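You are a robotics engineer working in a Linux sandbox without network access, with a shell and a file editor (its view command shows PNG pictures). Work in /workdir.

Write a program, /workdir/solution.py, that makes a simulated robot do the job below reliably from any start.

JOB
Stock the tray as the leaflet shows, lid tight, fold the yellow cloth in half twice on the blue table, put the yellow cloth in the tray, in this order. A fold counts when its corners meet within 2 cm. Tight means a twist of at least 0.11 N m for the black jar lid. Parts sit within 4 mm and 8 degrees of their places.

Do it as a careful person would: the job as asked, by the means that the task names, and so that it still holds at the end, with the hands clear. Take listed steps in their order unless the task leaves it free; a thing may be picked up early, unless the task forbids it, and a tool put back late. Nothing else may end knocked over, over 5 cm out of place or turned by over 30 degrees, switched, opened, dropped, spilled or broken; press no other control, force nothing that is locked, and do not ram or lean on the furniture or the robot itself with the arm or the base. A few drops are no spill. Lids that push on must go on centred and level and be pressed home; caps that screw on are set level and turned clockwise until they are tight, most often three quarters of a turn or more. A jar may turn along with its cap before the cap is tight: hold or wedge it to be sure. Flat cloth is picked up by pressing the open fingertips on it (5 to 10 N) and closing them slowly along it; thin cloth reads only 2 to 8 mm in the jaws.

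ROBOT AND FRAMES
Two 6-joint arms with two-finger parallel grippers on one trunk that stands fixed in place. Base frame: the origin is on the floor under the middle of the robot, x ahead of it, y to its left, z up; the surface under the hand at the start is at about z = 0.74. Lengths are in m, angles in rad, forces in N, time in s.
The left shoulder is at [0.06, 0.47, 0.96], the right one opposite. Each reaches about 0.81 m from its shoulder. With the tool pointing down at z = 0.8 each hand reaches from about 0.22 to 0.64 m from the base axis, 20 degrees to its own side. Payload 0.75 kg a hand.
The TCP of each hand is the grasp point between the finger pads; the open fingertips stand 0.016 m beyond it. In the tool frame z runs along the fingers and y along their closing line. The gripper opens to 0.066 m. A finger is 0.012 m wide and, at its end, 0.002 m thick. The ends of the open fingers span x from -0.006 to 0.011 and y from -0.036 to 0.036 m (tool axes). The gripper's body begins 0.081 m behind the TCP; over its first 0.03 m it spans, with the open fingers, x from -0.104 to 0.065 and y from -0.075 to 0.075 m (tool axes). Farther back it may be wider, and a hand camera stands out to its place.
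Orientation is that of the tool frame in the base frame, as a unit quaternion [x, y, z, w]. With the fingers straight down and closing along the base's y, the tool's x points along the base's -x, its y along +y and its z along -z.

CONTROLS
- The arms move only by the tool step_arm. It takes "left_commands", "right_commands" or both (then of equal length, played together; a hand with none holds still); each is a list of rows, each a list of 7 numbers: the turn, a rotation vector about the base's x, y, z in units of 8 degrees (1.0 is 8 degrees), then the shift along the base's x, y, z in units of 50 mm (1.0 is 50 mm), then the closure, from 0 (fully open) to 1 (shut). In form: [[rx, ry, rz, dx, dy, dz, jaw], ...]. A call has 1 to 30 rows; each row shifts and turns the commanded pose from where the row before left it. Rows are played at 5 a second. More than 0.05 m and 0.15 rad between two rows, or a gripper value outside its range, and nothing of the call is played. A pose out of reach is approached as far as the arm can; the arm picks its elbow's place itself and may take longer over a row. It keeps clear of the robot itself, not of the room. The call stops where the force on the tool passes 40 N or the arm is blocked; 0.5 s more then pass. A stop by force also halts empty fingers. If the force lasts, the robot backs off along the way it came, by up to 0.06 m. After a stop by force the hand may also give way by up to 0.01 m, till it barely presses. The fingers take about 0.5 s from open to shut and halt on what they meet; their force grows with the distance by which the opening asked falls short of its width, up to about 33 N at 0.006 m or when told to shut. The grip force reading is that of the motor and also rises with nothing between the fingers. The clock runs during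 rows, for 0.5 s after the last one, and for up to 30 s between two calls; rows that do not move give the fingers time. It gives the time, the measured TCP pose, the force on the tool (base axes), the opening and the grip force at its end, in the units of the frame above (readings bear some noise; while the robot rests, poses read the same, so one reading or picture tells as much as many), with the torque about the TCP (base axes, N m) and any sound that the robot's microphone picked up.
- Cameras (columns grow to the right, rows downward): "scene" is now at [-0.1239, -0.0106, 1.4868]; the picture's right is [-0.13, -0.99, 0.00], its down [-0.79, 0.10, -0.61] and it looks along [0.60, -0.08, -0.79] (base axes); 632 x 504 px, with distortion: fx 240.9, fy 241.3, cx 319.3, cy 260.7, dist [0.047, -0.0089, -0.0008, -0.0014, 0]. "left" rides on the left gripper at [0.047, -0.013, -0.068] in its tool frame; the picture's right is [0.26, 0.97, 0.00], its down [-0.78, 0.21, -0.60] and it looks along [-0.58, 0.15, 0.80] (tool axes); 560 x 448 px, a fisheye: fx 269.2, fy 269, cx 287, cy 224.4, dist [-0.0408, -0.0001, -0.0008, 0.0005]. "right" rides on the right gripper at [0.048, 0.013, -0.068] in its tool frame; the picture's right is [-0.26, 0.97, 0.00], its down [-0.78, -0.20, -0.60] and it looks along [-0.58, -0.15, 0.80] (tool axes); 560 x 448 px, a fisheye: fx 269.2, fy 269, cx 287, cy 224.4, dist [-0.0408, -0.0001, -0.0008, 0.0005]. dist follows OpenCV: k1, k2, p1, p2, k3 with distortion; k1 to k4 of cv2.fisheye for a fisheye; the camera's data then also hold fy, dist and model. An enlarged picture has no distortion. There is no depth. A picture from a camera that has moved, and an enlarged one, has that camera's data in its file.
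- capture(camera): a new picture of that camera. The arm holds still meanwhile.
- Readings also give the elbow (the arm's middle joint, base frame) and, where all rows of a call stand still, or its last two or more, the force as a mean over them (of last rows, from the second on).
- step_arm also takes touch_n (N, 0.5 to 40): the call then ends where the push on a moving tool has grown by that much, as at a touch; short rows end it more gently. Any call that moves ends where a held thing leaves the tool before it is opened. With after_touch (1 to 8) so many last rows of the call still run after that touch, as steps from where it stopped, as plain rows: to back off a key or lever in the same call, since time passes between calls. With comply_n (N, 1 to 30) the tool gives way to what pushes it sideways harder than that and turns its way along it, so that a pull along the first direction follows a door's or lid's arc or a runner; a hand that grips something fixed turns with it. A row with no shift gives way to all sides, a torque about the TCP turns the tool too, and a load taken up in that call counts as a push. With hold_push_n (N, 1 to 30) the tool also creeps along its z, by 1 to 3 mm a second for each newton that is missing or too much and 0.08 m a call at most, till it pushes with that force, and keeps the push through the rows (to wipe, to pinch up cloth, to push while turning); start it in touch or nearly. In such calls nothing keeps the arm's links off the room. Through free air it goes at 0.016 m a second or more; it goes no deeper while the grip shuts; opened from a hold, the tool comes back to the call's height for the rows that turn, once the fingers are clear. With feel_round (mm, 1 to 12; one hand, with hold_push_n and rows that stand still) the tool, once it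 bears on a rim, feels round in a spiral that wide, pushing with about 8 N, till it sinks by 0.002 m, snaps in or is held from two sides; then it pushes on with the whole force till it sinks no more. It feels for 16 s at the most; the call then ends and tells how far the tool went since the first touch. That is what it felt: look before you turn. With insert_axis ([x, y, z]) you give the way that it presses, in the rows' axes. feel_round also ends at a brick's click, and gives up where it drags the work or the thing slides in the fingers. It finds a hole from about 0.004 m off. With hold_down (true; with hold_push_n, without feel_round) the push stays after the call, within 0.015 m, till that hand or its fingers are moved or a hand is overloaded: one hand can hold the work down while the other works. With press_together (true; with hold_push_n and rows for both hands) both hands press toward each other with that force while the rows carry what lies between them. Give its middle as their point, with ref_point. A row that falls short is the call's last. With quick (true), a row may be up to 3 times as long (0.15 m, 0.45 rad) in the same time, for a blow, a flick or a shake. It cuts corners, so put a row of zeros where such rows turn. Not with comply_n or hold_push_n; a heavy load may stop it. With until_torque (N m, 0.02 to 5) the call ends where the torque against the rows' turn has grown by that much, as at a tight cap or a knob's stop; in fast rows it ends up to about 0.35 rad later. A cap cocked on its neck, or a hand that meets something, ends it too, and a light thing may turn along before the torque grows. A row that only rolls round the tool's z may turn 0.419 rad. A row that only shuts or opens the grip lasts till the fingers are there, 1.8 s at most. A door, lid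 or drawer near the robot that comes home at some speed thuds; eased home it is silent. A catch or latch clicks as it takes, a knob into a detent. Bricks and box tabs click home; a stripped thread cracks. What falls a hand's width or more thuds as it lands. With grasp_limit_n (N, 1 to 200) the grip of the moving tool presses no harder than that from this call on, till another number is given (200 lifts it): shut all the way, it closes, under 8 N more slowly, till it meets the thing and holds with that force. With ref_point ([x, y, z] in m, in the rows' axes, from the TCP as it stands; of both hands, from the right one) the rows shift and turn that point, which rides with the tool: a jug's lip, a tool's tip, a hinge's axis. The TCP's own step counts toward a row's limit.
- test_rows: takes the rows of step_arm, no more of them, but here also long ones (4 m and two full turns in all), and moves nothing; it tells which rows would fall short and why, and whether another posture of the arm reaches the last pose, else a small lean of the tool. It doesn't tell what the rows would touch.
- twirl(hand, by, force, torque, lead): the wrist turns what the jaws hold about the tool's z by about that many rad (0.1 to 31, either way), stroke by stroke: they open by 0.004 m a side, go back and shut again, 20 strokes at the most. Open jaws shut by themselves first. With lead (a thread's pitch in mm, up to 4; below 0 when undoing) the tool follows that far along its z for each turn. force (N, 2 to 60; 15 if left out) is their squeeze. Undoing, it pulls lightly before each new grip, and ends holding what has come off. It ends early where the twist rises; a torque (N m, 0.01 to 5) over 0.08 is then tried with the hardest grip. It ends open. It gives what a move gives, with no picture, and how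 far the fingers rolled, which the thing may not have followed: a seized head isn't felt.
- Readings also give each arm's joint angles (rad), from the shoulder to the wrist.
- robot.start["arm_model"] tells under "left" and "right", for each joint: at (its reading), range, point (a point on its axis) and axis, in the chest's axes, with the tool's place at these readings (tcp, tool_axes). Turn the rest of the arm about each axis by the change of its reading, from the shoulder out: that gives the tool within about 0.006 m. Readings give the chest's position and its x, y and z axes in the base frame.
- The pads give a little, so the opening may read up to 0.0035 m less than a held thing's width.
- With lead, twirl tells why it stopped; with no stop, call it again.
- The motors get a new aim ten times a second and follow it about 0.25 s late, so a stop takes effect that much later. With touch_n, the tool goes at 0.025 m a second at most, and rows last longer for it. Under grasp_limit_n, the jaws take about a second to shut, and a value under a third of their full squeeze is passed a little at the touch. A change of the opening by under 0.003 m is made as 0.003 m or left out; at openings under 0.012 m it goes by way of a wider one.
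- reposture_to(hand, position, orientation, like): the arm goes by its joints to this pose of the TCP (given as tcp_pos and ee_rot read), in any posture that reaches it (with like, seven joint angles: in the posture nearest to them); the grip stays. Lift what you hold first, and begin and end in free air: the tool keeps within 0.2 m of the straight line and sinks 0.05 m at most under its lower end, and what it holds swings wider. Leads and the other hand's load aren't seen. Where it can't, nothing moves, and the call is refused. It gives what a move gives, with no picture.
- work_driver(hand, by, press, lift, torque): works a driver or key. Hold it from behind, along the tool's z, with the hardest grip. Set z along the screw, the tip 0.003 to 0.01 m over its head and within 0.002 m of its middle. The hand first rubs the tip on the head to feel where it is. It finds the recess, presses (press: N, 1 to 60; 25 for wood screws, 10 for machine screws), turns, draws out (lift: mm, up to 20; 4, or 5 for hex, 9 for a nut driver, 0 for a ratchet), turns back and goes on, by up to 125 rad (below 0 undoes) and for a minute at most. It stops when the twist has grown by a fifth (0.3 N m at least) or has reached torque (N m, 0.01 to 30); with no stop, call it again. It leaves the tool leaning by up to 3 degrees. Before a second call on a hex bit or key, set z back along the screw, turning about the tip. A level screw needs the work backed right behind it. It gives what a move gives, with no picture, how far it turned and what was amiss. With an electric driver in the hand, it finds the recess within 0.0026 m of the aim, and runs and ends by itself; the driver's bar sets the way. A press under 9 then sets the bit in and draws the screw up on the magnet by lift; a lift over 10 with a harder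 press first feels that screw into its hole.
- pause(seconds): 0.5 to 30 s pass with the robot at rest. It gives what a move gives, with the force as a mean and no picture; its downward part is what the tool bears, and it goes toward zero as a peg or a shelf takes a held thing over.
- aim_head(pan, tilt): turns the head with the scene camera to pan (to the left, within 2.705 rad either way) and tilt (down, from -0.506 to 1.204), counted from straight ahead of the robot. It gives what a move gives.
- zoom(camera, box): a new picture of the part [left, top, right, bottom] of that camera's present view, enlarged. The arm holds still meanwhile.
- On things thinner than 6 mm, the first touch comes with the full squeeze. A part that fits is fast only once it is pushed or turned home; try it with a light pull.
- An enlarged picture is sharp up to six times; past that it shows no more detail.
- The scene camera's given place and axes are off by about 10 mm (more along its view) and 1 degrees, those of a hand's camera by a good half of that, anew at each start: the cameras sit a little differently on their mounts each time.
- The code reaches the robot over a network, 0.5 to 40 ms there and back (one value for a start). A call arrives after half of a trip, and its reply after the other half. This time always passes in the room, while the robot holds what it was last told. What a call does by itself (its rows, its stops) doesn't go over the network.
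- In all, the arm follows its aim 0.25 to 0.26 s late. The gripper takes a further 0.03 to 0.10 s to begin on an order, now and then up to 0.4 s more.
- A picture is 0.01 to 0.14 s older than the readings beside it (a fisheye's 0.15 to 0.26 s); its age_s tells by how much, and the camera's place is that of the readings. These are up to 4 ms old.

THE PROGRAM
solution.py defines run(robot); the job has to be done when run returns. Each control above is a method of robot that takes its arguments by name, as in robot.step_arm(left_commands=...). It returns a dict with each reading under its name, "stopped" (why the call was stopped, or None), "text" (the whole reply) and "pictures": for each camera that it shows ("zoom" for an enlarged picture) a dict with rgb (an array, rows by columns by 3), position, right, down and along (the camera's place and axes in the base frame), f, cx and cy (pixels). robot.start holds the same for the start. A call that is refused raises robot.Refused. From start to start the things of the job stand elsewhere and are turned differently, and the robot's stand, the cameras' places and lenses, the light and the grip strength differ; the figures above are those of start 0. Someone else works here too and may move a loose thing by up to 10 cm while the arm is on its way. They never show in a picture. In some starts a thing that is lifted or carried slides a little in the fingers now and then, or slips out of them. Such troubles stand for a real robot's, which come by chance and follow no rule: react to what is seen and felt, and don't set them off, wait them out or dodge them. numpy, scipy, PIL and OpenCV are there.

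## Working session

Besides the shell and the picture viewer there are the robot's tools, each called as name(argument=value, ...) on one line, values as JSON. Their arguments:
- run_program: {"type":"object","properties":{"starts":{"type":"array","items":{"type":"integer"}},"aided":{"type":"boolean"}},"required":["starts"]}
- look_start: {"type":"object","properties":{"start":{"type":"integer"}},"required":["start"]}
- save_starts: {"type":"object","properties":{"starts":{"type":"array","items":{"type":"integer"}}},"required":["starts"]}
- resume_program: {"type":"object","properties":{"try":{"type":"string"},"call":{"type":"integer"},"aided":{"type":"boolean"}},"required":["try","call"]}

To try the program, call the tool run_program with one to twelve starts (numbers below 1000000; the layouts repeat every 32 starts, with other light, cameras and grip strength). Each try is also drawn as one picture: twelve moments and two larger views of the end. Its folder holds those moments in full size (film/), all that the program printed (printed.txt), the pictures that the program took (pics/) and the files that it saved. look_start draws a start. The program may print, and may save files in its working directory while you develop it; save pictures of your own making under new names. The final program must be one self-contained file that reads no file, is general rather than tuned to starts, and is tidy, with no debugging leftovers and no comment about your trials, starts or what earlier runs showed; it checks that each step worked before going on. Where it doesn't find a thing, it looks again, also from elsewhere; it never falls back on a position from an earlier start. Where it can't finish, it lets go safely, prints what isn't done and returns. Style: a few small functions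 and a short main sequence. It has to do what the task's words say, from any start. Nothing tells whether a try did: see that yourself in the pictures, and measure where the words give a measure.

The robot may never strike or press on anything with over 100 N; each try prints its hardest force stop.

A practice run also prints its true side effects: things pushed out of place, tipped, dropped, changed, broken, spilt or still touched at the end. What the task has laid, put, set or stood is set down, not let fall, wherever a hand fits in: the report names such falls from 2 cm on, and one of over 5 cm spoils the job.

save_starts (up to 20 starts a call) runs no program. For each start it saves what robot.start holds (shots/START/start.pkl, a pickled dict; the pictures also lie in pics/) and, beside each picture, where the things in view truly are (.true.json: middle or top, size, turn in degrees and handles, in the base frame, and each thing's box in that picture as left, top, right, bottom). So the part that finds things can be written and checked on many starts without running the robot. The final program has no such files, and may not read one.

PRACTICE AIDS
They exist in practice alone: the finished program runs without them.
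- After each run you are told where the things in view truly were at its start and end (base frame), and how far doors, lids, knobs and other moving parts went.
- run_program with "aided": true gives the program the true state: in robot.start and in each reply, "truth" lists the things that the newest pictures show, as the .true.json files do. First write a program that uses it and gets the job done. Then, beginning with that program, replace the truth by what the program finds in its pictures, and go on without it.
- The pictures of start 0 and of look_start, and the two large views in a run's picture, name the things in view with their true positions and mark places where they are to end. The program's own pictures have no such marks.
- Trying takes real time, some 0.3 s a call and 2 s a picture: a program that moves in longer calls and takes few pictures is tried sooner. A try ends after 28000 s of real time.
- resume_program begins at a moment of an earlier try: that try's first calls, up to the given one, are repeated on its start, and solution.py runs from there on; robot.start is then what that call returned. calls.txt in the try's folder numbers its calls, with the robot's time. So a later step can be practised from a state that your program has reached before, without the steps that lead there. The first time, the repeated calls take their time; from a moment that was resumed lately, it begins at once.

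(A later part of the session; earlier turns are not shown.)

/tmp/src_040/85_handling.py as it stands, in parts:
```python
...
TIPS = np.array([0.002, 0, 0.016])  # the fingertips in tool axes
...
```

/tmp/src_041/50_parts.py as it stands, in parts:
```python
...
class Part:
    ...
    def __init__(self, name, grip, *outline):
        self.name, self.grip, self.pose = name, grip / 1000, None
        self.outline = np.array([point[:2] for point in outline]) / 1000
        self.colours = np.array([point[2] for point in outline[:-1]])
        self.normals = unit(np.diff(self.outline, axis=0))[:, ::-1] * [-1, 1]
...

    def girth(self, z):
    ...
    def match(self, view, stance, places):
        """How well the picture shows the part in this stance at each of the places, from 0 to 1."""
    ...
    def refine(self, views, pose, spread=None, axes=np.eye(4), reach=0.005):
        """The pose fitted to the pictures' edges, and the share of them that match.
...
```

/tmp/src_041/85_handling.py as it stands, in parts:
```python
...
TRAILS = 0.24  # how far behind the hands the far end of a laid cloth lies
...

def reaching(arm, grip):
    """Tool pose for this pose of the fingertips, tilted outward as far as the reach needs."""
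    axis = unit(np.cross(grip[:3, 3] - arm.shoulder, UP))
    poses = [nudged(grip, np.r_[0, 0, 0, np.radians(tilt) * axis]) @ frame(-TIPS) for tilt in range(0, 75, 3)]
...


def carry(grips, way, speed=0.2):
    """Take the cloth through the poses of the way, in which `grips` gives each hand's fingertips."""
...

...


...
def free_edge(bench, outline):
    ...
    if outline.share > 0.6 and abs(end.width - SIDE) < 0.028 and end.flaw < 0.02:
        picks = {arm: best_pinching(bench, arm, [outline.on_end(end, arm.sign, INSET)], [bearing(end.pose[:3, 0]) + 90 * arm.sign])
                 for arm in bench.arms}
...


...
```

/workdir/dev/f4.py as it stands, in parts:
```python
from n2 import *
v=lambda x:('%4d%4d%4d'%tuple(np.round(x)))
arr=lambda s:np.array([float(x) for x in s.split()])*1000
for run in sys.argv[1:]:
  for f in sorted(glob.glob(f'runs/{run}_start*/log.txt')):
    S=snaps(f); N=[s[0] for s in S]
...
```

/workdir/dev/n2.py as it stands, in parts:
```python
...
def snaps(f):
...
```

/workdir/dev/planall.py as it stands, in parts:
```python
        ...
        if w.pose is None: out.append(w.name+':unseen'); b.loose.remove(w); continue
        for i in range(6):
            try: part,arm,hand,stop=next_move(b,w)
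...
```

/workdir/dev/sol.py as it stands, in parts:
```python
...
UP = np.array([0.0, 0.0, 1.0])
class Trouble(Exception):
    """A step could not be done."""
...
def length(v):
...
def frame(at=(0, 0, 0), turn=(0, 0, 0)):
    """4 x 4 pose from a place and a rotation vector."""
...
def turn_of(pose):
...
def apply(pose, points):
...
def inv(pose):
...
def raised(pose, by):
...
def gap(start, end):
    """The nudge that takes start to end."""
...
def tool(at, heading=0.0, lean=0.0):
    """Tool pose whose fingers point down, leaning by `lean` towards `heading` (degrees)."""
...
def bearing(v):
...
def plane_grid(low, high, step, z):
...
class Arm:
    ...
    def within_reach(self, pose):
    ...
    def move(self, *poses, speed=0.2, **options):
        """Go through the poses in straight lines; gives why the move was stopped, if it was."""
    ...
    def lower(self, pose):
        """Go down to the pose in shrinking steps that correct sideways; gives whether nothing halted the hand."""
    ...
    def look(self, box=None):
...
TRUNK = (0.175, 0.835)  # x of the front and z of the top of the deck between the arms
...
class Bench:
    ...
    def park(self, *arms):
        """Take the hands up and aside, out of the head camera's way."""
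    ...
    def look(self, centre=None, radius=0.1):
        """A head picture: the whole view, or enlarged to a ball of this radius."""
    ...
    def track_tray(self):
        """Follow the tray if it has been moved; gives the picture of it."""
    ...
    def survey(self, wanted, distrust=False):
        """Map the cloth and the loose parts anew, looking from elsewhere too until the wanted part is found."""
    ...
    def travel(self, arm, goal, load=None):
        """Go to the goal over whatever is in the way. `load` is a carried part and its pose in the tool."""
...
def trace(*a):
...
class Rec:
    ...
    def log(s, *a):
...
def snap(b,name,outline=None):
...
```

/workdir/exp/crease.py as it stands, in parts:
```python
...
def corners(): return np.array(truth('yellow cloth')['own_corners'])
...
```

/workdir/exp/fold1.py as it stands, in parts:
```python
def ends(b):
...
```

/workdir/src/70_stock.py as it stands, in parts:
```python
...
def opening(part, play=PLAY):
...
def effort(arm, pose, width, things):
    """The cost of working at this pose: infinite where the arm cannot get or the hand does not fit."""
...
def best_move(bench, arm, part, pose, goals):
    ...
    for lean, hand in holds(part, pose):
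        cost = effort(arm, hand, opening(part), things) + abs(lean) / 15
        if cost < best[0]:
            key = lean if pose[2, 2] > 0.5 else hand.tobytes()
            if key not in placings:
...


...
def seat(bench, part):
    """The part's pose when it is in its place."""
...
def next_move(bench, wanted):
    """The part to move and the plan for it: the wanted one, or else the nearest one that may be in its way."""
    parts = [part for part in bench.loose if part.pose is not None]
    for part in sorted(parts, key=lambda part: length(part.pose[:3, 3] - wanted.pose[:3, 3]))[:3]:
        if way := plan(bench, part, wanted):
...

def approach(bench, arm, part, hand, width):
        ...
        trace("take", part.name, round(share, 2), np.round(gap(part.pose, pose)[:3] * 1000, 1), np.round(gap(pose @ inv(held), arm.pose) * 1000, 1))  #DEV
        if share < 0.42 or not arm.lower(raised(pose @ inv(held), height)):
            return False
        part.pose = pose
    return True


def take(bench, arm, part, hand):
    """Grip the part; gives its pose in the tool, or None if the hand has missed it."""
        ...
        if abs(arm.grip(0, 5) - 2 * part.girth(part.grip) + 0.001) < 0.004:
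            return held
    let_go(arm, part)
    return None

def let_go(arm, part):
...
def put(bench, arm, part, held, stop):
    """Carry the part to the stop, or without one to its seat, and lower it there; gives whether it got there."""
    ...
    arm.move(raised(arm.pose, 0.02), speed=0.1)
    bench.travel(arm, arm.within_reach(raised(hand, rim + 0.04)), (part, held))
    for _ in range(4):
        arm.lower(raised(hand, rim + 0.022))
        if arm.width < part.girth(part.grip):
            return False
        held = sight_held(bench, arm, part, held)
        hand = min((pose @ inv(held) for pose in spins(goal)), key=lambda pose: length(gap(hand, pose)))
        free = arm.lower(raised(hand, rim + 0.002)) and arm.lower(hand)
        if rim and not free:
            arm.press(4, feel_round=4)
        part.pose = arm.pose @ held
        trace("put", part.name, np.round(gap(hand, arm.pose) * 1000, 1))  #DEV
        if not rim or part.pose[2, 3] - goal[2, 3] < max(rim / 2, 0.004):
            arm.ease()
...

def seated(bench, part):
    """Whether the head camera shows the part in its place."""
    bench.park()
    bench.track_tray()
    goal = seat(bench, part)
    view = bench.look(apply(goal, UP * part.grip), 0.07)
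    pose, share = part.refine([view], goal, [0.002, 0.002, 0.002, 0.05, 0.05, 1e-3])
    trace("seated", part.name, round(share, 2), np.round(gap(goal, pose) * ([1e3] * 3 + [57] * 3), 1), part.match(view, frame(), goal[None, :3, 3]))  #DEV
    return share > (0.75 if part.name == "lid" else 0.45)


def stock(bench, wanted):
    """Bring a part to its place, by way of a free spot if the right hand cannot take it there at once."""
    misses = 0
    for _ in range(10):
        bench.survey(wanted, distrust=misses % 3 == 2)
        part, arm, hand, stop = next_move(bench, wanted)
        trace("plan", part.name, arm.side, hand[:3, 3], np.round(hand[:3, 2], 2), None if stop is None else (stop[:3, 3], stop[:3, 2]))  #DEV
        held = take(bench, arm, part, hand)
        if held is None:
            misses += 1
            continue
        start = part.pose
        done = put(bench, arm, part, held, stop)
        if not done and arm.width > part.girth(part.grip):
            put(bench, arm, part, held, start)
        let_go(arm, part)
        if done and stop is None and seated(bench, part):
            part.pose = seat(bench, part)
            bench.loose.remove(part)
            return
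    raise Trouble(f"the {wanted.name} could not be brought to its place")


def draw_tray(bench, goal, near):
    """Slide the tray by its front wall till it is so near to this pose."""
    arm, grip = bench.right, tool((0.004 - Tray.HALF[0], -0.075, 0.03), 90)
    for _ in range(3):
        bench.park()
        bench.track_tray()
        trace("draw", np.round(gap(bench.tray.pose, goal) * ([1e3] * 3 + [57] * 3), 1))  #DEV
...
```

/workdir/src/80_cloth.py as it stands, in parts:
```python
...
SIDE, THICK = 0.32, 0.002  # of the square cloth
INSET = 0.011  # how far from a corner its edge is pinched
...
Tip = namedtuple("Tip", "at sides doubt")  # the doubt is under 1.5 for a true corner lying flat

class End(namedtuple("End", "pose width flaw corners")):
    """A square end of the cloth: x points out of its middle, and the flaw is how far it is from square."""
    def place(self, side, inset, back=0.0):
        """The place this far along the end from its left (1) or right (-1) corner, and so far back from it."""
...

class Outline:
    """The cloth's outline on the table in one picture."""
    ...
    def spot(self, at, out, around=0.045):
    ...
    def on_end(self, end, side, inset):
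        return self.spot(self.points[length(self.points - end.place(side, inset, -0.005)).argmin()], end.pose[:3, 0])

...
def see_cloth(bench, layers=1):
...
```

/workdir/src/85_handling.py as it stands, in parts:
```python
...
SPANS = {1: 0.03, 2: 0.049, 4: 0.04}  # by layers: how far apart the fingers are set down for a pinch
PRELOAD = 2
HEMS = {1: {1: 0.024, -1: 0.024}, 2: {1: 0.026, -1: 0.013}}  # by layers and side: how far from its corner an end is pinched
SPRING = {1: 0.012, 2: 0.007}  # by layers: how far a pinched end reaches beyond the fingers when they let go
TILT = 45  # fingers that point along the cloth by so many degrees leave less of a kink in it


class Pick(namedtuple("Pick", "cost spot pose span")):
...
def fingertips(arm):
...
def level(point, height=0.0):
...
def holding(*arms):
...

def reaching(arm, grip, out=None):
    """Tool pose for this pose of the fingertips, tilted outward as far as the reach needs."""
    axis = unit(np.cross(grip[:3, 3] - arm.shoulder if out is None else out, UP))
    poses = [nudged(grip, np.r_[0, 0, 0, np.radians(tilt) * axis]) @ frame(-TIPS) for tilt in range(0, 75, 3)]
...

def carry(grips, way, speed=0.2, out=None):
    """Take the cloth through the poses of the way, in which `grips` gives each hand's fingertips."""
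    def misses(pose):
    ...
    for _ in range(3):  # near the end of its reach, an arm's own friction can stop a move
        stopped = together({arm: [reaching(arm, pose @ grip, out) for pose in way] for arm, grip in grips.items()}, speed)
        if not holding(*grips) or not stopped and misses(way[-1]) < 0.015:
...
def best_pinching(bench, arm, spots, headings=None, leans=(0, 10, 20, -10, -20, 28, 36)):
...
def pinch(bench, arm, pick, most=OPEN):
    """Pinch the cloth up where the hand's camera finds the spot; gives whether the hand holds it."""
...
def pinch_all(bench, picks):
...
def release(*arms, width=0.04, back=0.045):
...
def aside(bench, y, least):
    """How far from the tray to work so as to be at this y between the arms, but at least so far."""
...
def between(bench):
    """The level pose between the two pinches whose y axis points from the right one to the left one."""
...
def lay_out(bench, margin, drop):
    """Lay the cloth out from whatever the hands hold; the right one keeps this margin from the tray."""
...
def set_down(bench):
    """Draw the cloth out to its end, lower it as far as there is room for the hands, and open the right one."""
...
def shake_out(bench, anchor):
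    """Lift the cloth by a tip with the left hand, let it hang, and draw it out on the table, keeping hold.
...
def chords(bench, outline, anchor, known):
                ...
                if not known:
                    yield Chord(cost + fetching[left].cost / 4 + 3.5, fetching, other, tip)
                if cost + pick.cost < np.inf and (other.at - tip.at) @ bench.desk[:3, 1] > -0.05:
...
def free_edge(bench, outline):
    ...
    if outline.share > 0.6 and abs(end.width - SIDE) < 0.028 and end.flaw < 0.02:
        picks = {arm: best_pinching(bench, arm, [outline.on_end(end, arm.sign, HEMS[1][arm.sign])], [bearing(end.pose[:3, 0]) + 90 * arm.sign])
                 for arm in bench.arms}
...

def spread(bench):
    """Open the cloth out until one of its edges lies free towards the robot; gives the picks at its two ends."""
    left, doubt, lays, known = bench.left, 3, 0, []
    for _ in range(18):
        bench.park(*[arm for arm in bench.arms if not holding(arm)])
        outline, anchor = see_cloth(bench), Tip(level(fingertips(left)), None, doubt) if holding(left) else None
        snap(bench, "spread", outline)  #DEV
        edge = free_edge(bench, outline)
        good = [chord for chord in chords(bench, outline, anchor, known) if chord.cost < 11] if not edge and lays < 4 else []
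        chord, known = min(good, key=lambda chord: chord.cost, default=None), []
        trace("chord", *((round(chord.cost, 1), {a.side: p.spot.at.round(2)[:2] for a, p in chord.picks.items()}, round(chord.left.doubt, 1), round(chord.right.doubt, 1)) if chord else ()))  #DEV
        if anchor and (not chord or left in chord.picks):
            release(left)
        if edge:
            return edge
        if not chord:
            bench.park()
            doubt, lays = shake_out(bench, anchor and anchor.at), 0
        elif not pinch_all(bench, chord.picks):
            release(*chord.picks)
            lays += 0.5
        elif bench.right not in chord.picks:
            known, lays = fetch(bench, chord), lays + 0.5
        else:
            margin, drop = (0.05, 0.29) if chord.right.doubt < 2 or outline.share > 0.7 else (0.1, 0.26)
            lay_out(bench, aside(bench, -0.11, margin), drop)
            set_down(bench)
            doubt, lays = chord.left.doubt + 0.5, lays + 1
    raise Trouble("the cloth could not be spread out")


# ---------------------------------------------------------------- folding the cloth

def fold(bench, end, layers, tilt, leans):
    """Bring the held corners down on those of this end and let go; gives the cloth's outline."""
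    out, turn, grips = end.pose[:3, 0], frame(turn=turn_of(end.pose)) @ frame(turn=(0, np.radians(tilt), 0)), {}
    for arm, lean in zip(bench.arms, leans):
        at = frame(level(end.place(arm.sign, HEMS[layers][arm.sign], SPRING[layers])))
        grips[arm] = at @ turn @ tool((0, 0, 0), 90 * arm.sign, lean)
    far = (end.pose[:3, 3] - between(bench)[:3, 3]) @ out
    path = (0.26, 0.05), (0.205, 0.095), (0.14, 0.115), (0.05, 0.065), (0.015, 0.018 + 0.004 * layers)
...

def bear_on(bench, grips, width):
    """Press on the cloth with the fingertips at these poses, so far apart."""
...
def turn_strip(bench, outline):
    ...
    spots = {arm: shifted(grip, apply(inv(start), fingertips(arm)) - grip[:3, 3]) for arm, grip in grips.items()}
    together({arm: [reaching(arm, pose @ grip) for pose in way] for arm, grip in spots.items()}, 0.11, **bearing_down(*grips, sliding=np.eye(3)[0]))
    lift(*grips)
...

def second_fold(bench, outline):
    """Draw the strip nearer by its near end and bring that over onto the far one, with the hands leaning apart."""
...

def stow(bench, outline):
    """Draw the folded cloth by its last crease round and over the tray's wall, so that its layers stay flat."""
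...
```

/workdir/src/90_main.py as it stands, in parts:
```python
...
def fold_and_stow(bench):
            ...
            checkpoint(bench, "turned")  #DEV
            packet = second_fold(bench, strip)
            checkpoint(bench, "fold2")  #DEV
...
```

View /tmp/m.png

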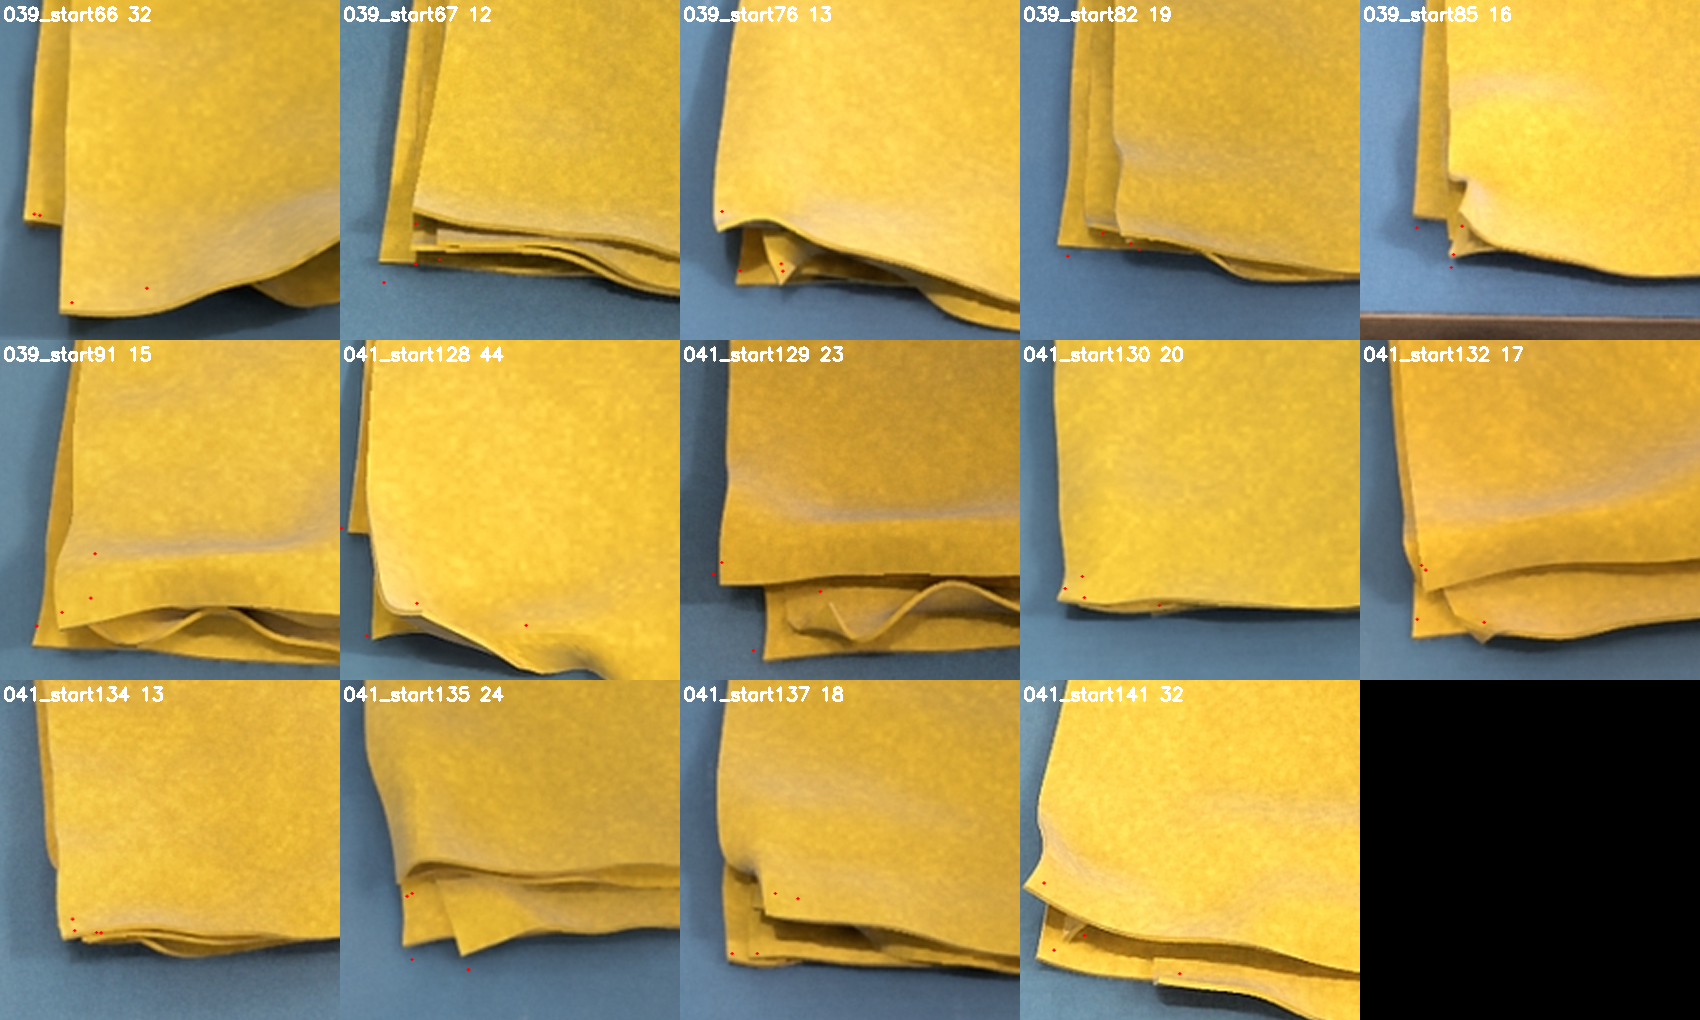

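```bash
cd /workdir; cat > dev/f5.py <<'E'
from n2 import *
v=lambda x:('%4d%4d%4d'%tuple(np.round(x)))
print('trailing pair (old bottom - old top), y>0 outward: fold1, turned, gathered, lay | moving pair')
for run in sys.argv[1:]:
  for f in sorted(glob.glob(f'runs/{run}_start*/log.txt')):
    S=snaps(f); N=[s[0] for s in S]
    if 'turned' not in N or 'lay' not in N[N.index('turned'):]: continue
    for k2 in [i for i,x in enumerate(N) if x=='turned']:
      if 'lay' not in N[k2:k2+3]: continue
      last=lambda n,b=None:S[max(i for i,x in enumerate(N[:b]) if x==n)]
      t=S[k2][1]; k1=max(i for i,x in enumerate(N[:k2]) if x=='fold1')
      lay=last('lay',k1)[1]; m=set(np.argsort(lay[:,0])[2:]); near=set(np.argsort(t[:,0])[:2]); A={0,1,2,3}
      try: o=[(m-near).pop(),(A-m-near).pop(),(near-m).pop(),(m&near).pop()]
      except KeyError: continue
      f1=S[k1][1][o]; f1=np.c_[f1[:,1],-f1[:,0],f1[:,2]]; t=t[o]; l2=last('lay',k2+3)[1][o]
      print(f.split('/')[1].ljust(13),v(f1[1]-f1[0]),'|',v(t[1]-t[0]),'|',v(l2[1]-l2[0]),'||',v(f1[2]-f1[3]),'|',v(t[2]-t[3]),'|',v(l2[2]-l2[3]))
E
python3 dev/f5.py 033 039 040 041
```

```text
trailing pair (old bottom - old top), y>0 outward: fold1, turned, gathered, lay | moving pair
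033_start10     -1   6  -1 |   -1   4  -1 |   -4  -7  -3 ||   -5   0 -16 |   -5   1 -16 |    0  -3  -2
033_start11     -4   5  -3 |   -4   5  -4 |  -81-196  -9 ||  -20   0  -6 |  -11   2  -9 | -106 -91-136
033_start15     -2   9 -22 |   -3   8 -22 |  -12 -28  16 ||   -4   3  -8 |   -5   3  -8 |    1   1 -12
033_start16      0   0 -11 |    0   1  -9 |    3 -12  22 ||   -8  -5 -17 |   -8  -6 -15 |   -4 -10   1
033_start20      3   6  -4 |    3   6  -3 |  -44 -54  -2 ||    3  13  -7 |    1  12  -7 |   -2  10 -13
033_start4     -10   9 -20 |  -11   7 -17 |  -35 -95  12 ||   -6  -2  -7 |   -4  -2  -6 |  -90-119-113
033_start6      -5   9 -14 |   -5   8 -14 |    6 -17  19 ||   -6   0  -7 |   -6  -1  -7 |   -2  -6  -7
033_start7       2   2  -7 |    1   3  -6 |   -2  -3   5 ||   -4   4  -8 |   -4   3  -7 |   -4   1  -4
033_start9      -5   6   6 |   -6   6   7 |   -6  -2  13 ||   -7  -2 -18 |   -7  -4 -17 |    3  -6  -6
039_start66      5   5 -14 |    3   5 -11 |   -2   1   6 ||   11  -6 -10 |   11  -7  -9 |   -5 -16 -18
039_start67     -4   9  -6 |   -4   7  -7 |    2  -7  14 ||   -9  -2 -12 |  -10  -2 -11 |   -8  -4   1
039_start69    -13  11  -2 |  -11  10   7 |   -1 -17  -6 ||   -8  -4  -8 |   -9  -2  -6 |   -4  -3  -7
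039_start76     -5   3   5 |   -6   2   5 |    2 -11   3 ||   -8 -10  -2 |   -8 -10  -2 |  -12 -18 -19
039_start82     -1   9 -14 |   -3   9 -16 |    4 -10  16 ||   -9   0  -3 |   -8   0  -3 |   -3  -4  -3
039_start83      3  -2 -13 |    3  -1 -12 |  -40-113   0 ||   -4  -3 -11 |   -4  -3 -10 |  -68-107-108
039_start85     -1   5  -5 |   -1   5  -4 |   -3  -8   3 ||    0  -2 -14 |   -1  -3 -14 |  -19  -7  -6
039_start91      0  -7  -9 |   -1  -6 -10 |    0 -12  10 ||   -3  -2  -9 |   -4  -2  -8 |    2  -7  -2
041_start128     2  11  -1 |    2  12  -1 |  -20 -31 -10 ||   -3   6 -18 |   -4   5 -17 |   -8   2 -16
041_start129    -9 -12  -5 |   -8 -13  -5 |    9 -15  14 ||   -1   2  -2 |   -1   2  -3 |    9   3  -3
041_start130     1  -3 -13 |    1  -3 -13 |   -7 -15   1 ||   -2  -2  -7 |   -2  -4  -6 |   -4  -4  -6
041_start132    -2  -3  -3 |   -3  -3  -3 |    1 -14   2 ||   -3   2  -6 |   -4   3  -6 |    4   1  -3
041_start134    -1  12 -13 |    0  12 -14 |   -6 -10  17 ||   -5  -5 -13 |   -6  -6 -12 |   -7  -7   2
041_start135     4  -8  -5 |    4  -7  -4 |   -4 -13   1 ||   -3   8  -2 |   -5   8  -2 |    2  -3 -10
041_start137    -5   1  -5 |   -5   0  -4 |    2  -6   1 ||  -10   8  -5 |  -13   4  -4 |    1   2 -10
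041_start141    -6  17  -4 |   -6  17  -5 |   -7 -21   1 ||   -5   1  -5 |   -7   0  -5 |  -15  -9 -15
```

```bash
cd /workdir; cp -r src /tmp/src_042 2>/dev/null; python3 - <<'E'
import re
p='src/85_handling.py'; s=open(p).read(); old=open('/tmp/src_041/85_handling.py').read()
def sub(a,b,n=1):
    global s
    assert s.count(a)>=1,a
    s=s.replace(a,b)
sub('''HEMS = {1: {1: 0.024, -1: 0.024}, 2: {1: 0.026, -1: 0.013}}  # by layers and side: how far from its corner an end is pinched
SPRING = {1: 0.012, 2: 0.007}  # by layers: how far a pinched end reaches beyond the fingers when they let go
TILT = 45  # fingers that point along the cloth by so many degrees leave less of a kink in it
''','''TRAILS = 0.238  # how far behind the hands the far end of a laid cloth lies
''')
sub('def reaching(arm, grip, out=None):','def reaching(arm, grip):')
sub('grip[:3, 3] - arm.shoulder if out is None else out, UP','grip[:3, 3] - arm.shoulder, UP')
sub('def carry(grips, way, speed=0.2, out=None):','def carry(grips, way, speed=0.2):')
sub('reaching(arm, pose @ grip, out)','reaching(arm, pose @ grip)')
sub('outline.on_end(end, arm.sign, HEMS[1][arm.sign])','outline.on_end(end, arm.sign, INSET)')
sub('cost + fetching[left].cost / 4 + 3.5','cost + fetching[left].cost / 4 + 8')
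i=s.index('def spread(bench)'); j=s.index('def bear_on')
s=s[:i]+'''def spread(bench):
    """Open the cloth out until one of its edges lies free towards the robot, and pinch that at both ends."""
    left, doubt, lays, known = bench.left, 3, 0, []
    for _ in range(30):
        bench.park(*[arm for arm in bench.arms if not holding(arm)])
        outline, anchor = see_cloth(bench), Tip(level(fingertips(left)), None, doubt) if holding(left) else None
        snap(bench, "spread", outline)  #DEV
        edge = free_edge(bench, outline) if lays < 8 else None
        good = [chord for chord in chords(bench, outline, anchor, known) if chord.cost < 16] if not edge and lays < 6 else []
        chord, known = min(good, key=lambda chord: chord.cost, default=None), []
        trace("chord", *((round(chord.cost, 1), {a.side: p.spot.at.round(2)[:2] for a, p in chord.picks.items()}, round(chord.left.doubt, 1), round(chord.right.doubt, 1)) if chord else ()))  #DEV
        picks = chord.picks if chord else edge
        if anchor and (not picks or left in picks):
            release(left)
        if not picks:
            bench.park()
            doubt, lays = shake_out(bench, anchor and anchor.at), 0
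        elif not pinch_all(bench, picks):
            release(*picks)
            lays += 1.5
        elif edge:
            return
        elif bench.right not in picks:
            known, lays = fetch(bench, chord), lays + 0.5
        else:
            margin, drop = (0.07, 0.29) if chord.right.doubt < 2 or outline.share > 0.7 else (0.1, 0.26)
            lay_out(bench, aside(bench, -0.11, margin), drop)
            set_down(bench)
            doubt, lays = chord.left.doubt + 0.5, lays + 1
    raise Trouble("the cloth could not be spread out")


# ---------------------------------------------------------------- folding the cloth

def tilted(degrees):
    """Fingers that point along the cloth, away from the robot, take the kink out of the end that they hold."""
    return frame(turn=(0, -np.radians(degrees), 0))


def trailing_end(bench, layers):
    """The end of the laid cloth that trails behind the hands, and how much nearer to the left one it is than usual."""
    outline = see_cloth(bench, layers)
    end = outline.end(-between(bench)[:3, 0])
    short = TRAILS + apply(inv(end.pose), fingertips(bench.left))[0]
    snap(bench, "lay", outline)  #DEV
    trace("trailing", layers, round(end.width, 3), round(end.flaw, 3), round(bearing(end.pose[:3, 0])), np.round([short], 3), end.pose[:3, 3].round(4), end.corners[1].round(4))  #DEV
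    if abs(end.width - SIDE / layers) > 0.02 or end.flaw > 0.022 or short > 0.045:
        raise Trouble("the cloth did not lie flat")
    return end, short


def fold(bench, grips, layers, goal):
    """Bring the held end back and down to the goal, and let go; gives the cloth's outline."""
    trace("aim", layers, goal[:3, 3].round(4), round(bearing(goal[:3, 0])))  #DEV
    carry(grips, [goal @ frame((x, 0, z)) for x, z in ((0.14, 0.115), (0.05, 0.065), (0.015, 0.018 + 0.004 * layers))], 0.1)
    carry(grips, [goal @ frame((0, 0, 0.004 + 0.004 * layers))], 0.05)
    snap(bench, "held")  #DEV
    release(*grips, width=SPANS[layers], back=0.02)
    bench.park()
    return see_cloth(bench, 2 * layers)


def first_fold(bench):
    """Lay the cloth out by one edge and bring that back onto the one that trails."""
    spread(bench)
    span = min(length(fingertips(bench.left) - fingertips(bench.right)) + 0.004, SIDE - 2 * INSET)
    grips = {arm: tool((0, arm.sign * span / 2, 0), -90 * arm.sign) for arm in bench.arms}
    lay(bench, grips, aside(bench, 0.06, 0.2), 0.3, max(TRUNK[0] + 0.16 - bench.desk[0, 3], 0.025) + TRAILS, 45)
    goal = trailing_end(bench, 1)[0].pose @ frame((-0.014, 0, 0), np.pi * UP)
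    outline = fold(bench, {arm: tilted(45) @ grip for arm, grip in grips.items()}, 1, goal)
    snap(bench, "fold1", outline)  #DEV
    return outline


'''+old[old.index('def bear_on'):old.index('def second_fold')]+'''def take_strip(bench, outline):
    """Pinch the strip's near end with the hands leaning apart; gives their grips."""
    (left, right), insets, end = bench.arms, (0.026, 0.013), outline.end(-bench.desk[:3, 0], 0.25)
    ahead = bearing(end.pose[:3, 0]) + 180
    trace("strip", round(outline.share, 3), round(end.width, 3), round(end.flaw, 3), round(bearing(end.pose[:3, 0])), end.pose[:3, 3].round(4))  #DEV
    for arm, inset, leans in zip(bench.arms, insets, ((0, -6), (-8, -14, -20, -26))):
        if not pinch(bench, arm, best_pinching(bench, arm, [outline.on_end(end, arm.sign, inset)], [ahead + 90 * arm.sign], leans), 0.0055):
            raise Trouble("the cloth could not be picked up")
        if arm is left:
            left.move(tool(fingertips(left), ahead + 90, -26) @ frame(-TIPS), speed=0.15)
    snap(bench, "gathered")  #DEV
    span = min((fingertips(right) - fingertips(left)) @ end.pose[:3, 1] + 0.004, SIDE / 2 - sum(insets))
    return {arm: tool((0, arm.sign * span / 2, 0), 90 * arm.sign, -18) for arm in bench.arms}


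def second_fold(bench, grips):
    """Lay the strip out by the held end and bring that back, so that its corners meet those that trail."""
    lay(bench, grips, aside(bench, -0.01, 0.125), 0.285, max(TRUNK[0] + 0.095 - bench.desk[0, 3], 0.025) + TRAILS)
    short = trailing_end(bench, 2)[1]
    carry(grips, [between(bench) @ frame((0.012, 0, 0)) @ tilted(36)], 0.1)
    end = trailing_end(bench, 2)[0]
    goal = frame(level(end.corners[1], 2 * THICK), turn_of(end.pose)) @ frame((-0.01 - short, 0.031, 0), np.pi * UP)
    outline = fold(bench, {arm: tilted(12) @ grip for arm, grip in grips.items()}, 2, goal @ frame(-grips[bench.left][:3, 3]))
    snap(bench, "fold2", outline)  #DEV
    return outline


'''+old[old.index('def stow'):]
open(p,'w').write(s)

p='src/80_cloth.py'; s=open(p).read()
i=s.index('class End('); j=s.index('class Outline')
s=s[:i].rstrip('\n')+'\nEnd = namedtuple("End", "pose width flaw corners")  # x points out of a square end; the flaw is how far it is from square\n\n\n'+s[j:]
sub('''        return self.spot(self.points[length(self.points - end.place(side, inset, -0.005)).argmin()], end.pose[:3, 0])''','''        """The place on a square end this far from its left (1) or right (-1) corner, as seen from outside."""
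        return self.spot(apply(end.pose, (0, side * (inset - end.width / 2), 0)), end.pose[:3, 0])''')
open(p,'w').write(s)

p='src/90_main.py'; s=open(p).read()
sub('second_fold(bench, strip)','second_fold(bench, take_strip(bench, strip))')
sub('range(4)','range(6)')
open(p,'w').write(s)

p='src/70_stock.py'; s=open(p).read()
sub('''        cost = effort(arm, hand, opening(part), things) + abs(lean) / 15
''','''        cost = effort(arm, hand, opening(part), things) + abs(lean) / 15
        cost += sum(2 * (length(gap(hand, missed) * [30, 30, 30, 1, 1, 1]) < 0.6) for missed in part.misses[1:])
''')
sub('''    parts = [part for part in bench.loose if part.pose is not None]
''','''    parts = [part for part in bench.loose if part.pose is not None and length(part.pose[:3, 3] - wanted.pose[:3, 3]) < 0.15]
''')
sub('''        if share < 0.42 or not arm.lower(raised(pose @ inv(held), height)):
            return False
        part.pose = pose
    return True
''','''        if share > 0.42:
            part.pose = pose
        elif len(part.misses) % 2 == 0:  # after a miss and a new look, go by the head's camera alone
            return False
        if not arm.lower(raised(part.pose @ inv(held), height)):
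            return False
    return True


def grips(arm, part):
    return arm.width > part.girth(part.grip)
''')
sub('''            return held
    let_go(arm, part)
''','''            part.misses = []
            return held
    part.misses.append(hand)
    let_go(arm, part)
''')
sub('''    bench.travel(arm, arm.within_reach(raised(hand, rim + 0.04)), (part, held))
    for _ in range(4):
        arm.lower(raised(hand, rim + 0.022))
        if arm.width < part.girth(part.grip):
            return False
''','''    if grips(arm, part):
        bench.travel(arm, arm.within_reach(raised(hand, rim + 0.04)), (part, held))
    for _ in range(4):
        if grips(arm, part):
            arm.lower(raised(hand, rim + 0.022))
        if not grips(arm, part):
            break
''')
sub('''        free = arm.lower(raised(hand, rim + 0.002)) and arm.lower(hand)
        if rim and not free:
''','''        if arm.lower(raised(hand, rim + 0.002)):
            arm.lower(hand)
        if rim and arm.pose[2, 3] - hand[2, 3] > min(rim / 2, 0.004):
''')
sub('< max(rim / 2, 0.004):','< rim / 2 + 0.0005:')
i=s.index('def seated'); j=s.index('def draw_tray')
s=s[:i]+'''def seated(bench, part):
    """Whether the head camera shows the part in its place; if it only shows it near there, that becomes its pose."""
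    bench.park()
    bench.track_tray()
    goal = seat(bench, part)
    view = bench.look(apply(goal, UP * part.grip), 0.07)
    pose, share = part.refine([view], goal, [0.002, 0.002, 0.002, 0.05, 0.05, 1e-3])
    trace("seated", part.name, round(share, 2), np.round(gap(goal, pose) * ([1e3] * 3 + [57] * 3), 1), part.match(view, frame(), goal[None, :3, 3]))  #DEV
    if share > (0.75 if part.name == "lid" else 0.45):
        part.pose = goal
        return True
    near = goal[:3, 3] + plane_grid((-0.014, -0.014), (0.015, 0.015), 0.002, 0.003).reshape(-1, 3)
    scores = part.match(view, frame(), near)
    part.pose = frame(near[scores.argmax()]) if scores.max() > 0.25 else None
    return False


def stock(bench, wanted):
    """Bring a part to its place, by way of a free spot if the right hand cannot take it there at once."""
    seen = False
    for _ in range(14):
        if not seen:
            bench.survey(wanted, distrust=len(wanted.misses) % 4 == 2)
        seen, (part, arm, hand, stop) = False, next_move(bench, wanted)
        trace("plan", part.name, arm.side, hand[:3, 3], np.round(hand[:3, 2], 2), None if stop is None else (stop[:3, 3], stop[:3, 2]))  #DEV
        held, start = take(bench, arm, part, hand), part.pose
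        if held is None:
            continue
        done = put(bench, arm, part, held, stop)
        if not done and grips(arm, part):
            put(bench, arm, part, held, start)
        let_go(arm, part)
        if done and stop is None:
            if seated(bench, part):
                return bench.loose.remove(part)
            seen = part.pose is not None
    raise Trouble(f"the {wanted.name} could not be brought to its place")


'''+s[j:]
open(p,'w').write(s)

p='src/50_parts.py'; s=open(p).read()
sub('''self.name, self.grip, self.pose = name, grip / 1000, None
''','''self.name, self.grip, self.pose = name, grip / 1000, None
        self.misses = []  # the hand's poses at which it has failed to take the part
''')
open(p,'w').write(s)
E
sed -i 's/def grips(arm, part)/def gripping(arm, part)/; s/grips(arm, part)/gripping(arm, part)/' src/70_stock.py; grep -n "gripping" src/70_stock.py; diff /tmp/src_041/70_stock.py /tmp/src_042/70_stock.py; grep -B8 -A30 "seated lid 0.49" runs/04*/log.txt | grep -v "\] move" | cut -c1-200 | head -50
```

```text
25:    """Ways to take the part at this pose: (lean, tool pose) for the fingers round its gripping height."""
121:def gripping(arm, part):
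164:    if gripping(arm, part):
167:        if gripping(arm, part):
169:        if not gripping(arm, part):
215:        if not done and gripping(arm, part):
5a6
> TIGHT = 0.11  # N m
67,68c68,69
< def plan(bench, part):
<     """Arm, tool pose to take the part, and where to set it down on the way; None if it can go to its seat."""
---
> def plan(bench, part, wanted):
>     """Arm, tool pose to take the part, and where to set it down out of the wanted part's way or on its own; None is its seat."""
70c71
<     cost, hand = best_move(bench, right, part, part.pose, seats)
---
>     cost, hand = best_move(bench, right, part, part.pose, seats) if part is wanted else (np.inf, None)
72a74
>     spots = spots if part is wanted else spots[length(spots - wanted.pose[:3, 3]) > 0.16]
89,91c91,100
<     if best[0] == np.inf:
<         raise Trouble(f"no hand can get at the {part.name}")
<     return best[1:]
---
>     return best[1:] if best[0] < np.inf else None
> 
> 
> def next_move(bench, wanted):
>     """The part to move and the plan for it: the wanted one, or else the nearest one that may be in its way."""
>     parts = [part for part in bench.loose if part.pose is not None]
>     for part in sorted(parts, key=lambda part: length(part.pose[:3, 3] - wanted.pose[:3, 3]))[:3]:
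>         if way := plan(bench, part, wanted):
>             return part, *way
>     raise Trouble(f"no hand can get at the {wanted.name}")
131c140
<     for slide in np.arange(0, 0.03, 0.007):
---
>     for slide in np.arange(0, min(part.height - part.grip + 0.004, 0.03), 0.007):
175c184
< def stock(bench, part):
---
> def stock(bench, wanted):
179,180c188,189
<         bench.survey(part, distrust=misses % 3 == 2)
<         arm, hand, stop = plan(bench, part)
---
>         bench.survey(wanted, distrust=misses % 3 == 2)
>         part, arm, hand, stop = next_move(bench, wanted)
195c204,227
<     raise Trouble(f"the {part.name} could not be brought to its place")
---
>     raise Trouble(f"the {wanted.name} could not be brought to its place")
> 
> 
> def draw_tray(bench, goal, near):
>     """Slide the tray by its front wall till it is so near to this pose."""
>     arm, grip = bench.right, tool((0.004 - Tray.HALF[0], -0.075, 0.03), 90)
>     for _ in range(3):
>         bench.park()
>         bench.track_tray()
>         trace("draw", np.round(gap(bench.tray.pose, goal) * ([1e3] * 3 + [57] * 3), 1))  #DEV
>         if length(gap(bench.tray.pose, goal) * [1, 1, 1, 0, 0, 0.15]) < near:
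>             return
>         arm.closure = closure_for(0.04)
>         bench.travel(arm, raised(bench.tray.pose @ grip, 0.04))
>         if arm.lower(bench.tray.pose @ grip) and arm.grip(0) > 0.004:
>             arm.move(goal @ grip, speed=0.05)
>             bench.move_tray(goal @ inv(bench.tray.pose))
>         arm.grip(0.04)
>         arm.move(raised(arm.pose, 0.05))
>     raise Trouble("the tray could not be moved")
> 
> 
> def on_lid(lid, heading):
>     return tool(apply(lid.pose, UP * 0.007), heading) @ frame(-TIPS * UP)
199,209c231,236
<     """Tool poses of the longest clockwise turn that the hand can give the lid, leaning as little as it can."""
<     things, best = bench.obstacles(lid), []
<     for lean in (0, 8, 16, 24, 32):
<         poses = []
<         for heading in range(168, -180, -STEP):
<             pose = tool(apply(lid.pose, UP * 0.007), heading, lean) @ frame(-TIPS * UP)
<             fits = arm.strain(pose) < np.inf and clearance(pose, OPEN, things) > 0.002
<             poses = poses + [pose] if fits else []
<             best = max(best, poses, key=len)
<         if len(best) > 11:
<             break
---
>     """Headings of the longest clockwise turn that the hand can give the lid."""
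>     things, best, headings = bench.obstacles(lid), [], []
>     for heading in range(168, -180, -STEP):
>         fits = arm.strain(on_lid(lid, heading)) < np.inf and clearance(on_lid(lid, heading), OPEN, things) > 0.002
>         headings = headings + [heading] if fits else []
>         best = max(best, headings, key=len)
214c241
<     """Press the gripped lid down with a share of the grip's force and turn it by some steps; gives the twist."""
---
>     """Press the gripped lid down with a share of the grip's force and turn it by some steps; gives the twists."""
223c250
<             return 0.0
---
>             return []
227,228c254,255
<     trace("unloaded", steps, round(np.degrees(np.arccos(-a[2,2]))), force, twists, "slid", np.round(1000*(apply(a,TIPS)-apply(start,TIPS)),1), "back", np.round(1000*(fingertips(arm)-apply(a,TIPS)),1), arm.force)  #DEV
<     return np.mean(twists)
---
>     trace("unloaded", steps, round(np.degrees(np.arccos(-a[2,2]))), round(force,1), twists, "slid", np.round(1000*(apply(a,TIPS)-apply(start,TIPS)),1), "back", np.round(1000*(fingertips(arm)-apply(a,TIPS)),1), arm.force)  #DEV
>     return twists
231,232c258,259
< def tighten(bench, lid):
<     """Turn the lid stroke by stroke, pressing the jar fast in its hole, until the twist has risen enough."""
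---
> def screw_down(bench, lid):
>     """Turn the lid stroke by stroke, pressing the jar fast in its hole; gives whether the twist has risen enough."""
234c261,262
<     for _ in range(25):
---
>     headings = stroke(bench, arm, lid)
>     for _ in range(14 * (len(headings) > 5)):
236,237c264
<         poses = stroke(bench, arm, lid)
<         if len(poses) < 2 or take(bench, arm, lid, poses[0]) is None:
---
>         if take(bench, arm, lid, on_lid(lid, headings[0])) is None:
242c269
<         twist = turn_lid(arm, lid, len(poses) - 1, share)
---
>         twists = turn_lid(arm, lid, len(headings) - 1, share)
244c271
<         bench.look(apply(bench.tray.pose,(0.06,0.04,0.03)),0.12); j,l,t=truth('white tester jar'),truth('black jar lid'),truth('wooden tray'); trace("twist", turned, round(twist,2), *((j['yaw'], l['yaw'], l['centre'][2], t['centre'][:2], t['yaw']) if j else ()))  #DEV
---
>         bench.look(apply(bench.tray.pose,(0.06,0.04,0.03)),0.12); j,l,t=truth('white tester jar'),truth('black jar lid'),truth('wooden tray'); trace("twist", turned, round(np.mean(twists or 0),2), *((j['yaw'], l['yaw'], l['centre'][2], t['centre'][:2], t['yaw']) if j else ()))  #DEV
246,252c273,290
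<             idle.append(twist)
<         elif turned >= LID_TURN:
<             if twist > max(np.median(idle) + 0.09, 0.18):
<                 return
<             share = min(share + 0.07, 0.8)
<         turned += STEP * (len(poses) - 1)
<     raise Trouble("the lid did not get tight")
---
>             idle += twists
>         elif turned >= LID_TURN and twists:
>             if np.mean(twists) > np.median(idle) + TIGHT:
>                 return True
>             share = min(share + 0.07, 0.7)
>         turned += STEP * (len(headings) - 1) * bool(twists)
>     return False
> 
> 
> def tighten(bench, lid):
>     """Screw the lid down with the hand upright, for which the tray may have to stand nearer for a while."""
>     home, out = bench.tray.pose, (lid.pose[:3, 3] - bench.right.shoulder) * [1, 1, 0]
>     draw_tray(bench, shifted(home, -unit(out) * max(length(out) - 0.568, 0)), 0.016)
>     tight = screw_down(bench, lid)
>     draw_tray(bench, home, 0.03)
>     lid.pose = raised(seat(bench, lid), -LID_SINKS)
>     if not tight:
>         raise Trouble("the lid did not get tight")
runs/041_start136/log.txt-[143 t=149] held lid 0.014 0.42 [ 7.  -1.1 10.1 -0.1  6.5  0. ]
runs/041_start136/log.txt-[143 t=149] held lid 0.021 0.34 [ 9.3  0.1 22.4 -0.1 -4.4  0. ]
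runs/041_start136/log.txt-[143 t=149] held lid 0.028 0.54 [ 11.9  -0.7  29.7   0.3 -11.5  -0.1]
runs/041_start136/log.txt-[143 t=149] put lid [  -5.6   -3.1   -6.6   90.9 -174.6   -1.7]
runs/041_start136/log.txt-[148 t=155] tray [0.9441] [ 1.2  1.  -5.2]
runs/041_start136/log.txt:[149 t=155] seated lid 0.49 [-2.2  1.4 -3.2 -1.8 -2.4  0. ] [0.0657]
runs/041_start136/log.txt-[150 t=155] tray [0.9441] [ 1.2  1.  -5.2]
runs/041_start136/log.txt-[151 t=155] search lid [(1, np.float64(0.18))] [0.7862 0.5372 0.74  ]
runs/041_start136/log.txt-[151 t=155] search spray [(1, np.float64(0.94)), (0, np.float64(0.33)), (0, np.float64(0.36)), (0, np.float64(0.3)), (0, np.float64(0.26))] [0.6078 0.0834 0.7399]
runs/041_start136/log.txt-[151 t=155] search roll-on [(1, np.float64(0.94)), (0, np.float64(0.59)), (0, np.float64(0.65)), (0, np.float64(0.64)), (0, np.float64(0.34))] [0.3393 0.0427 0.7399]
runs/041_start136/log.txt-[151 t=155] search stick [(1, np.float64(0.24)), (0, np.float64(0.65)), (0, np.float64(0.71)), (0, np.float64(0.92)), (0, np.float64(0.66))] [0.3874 0.0479 0.7478]
runs/041_start136/log.txt-[151 t=155] search lid [(1, np.float64(0.71))] [ 0.568  -0.2045  0.7459]
runs/041_start136/log.txt-[151 t=155] cost inf inf
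```

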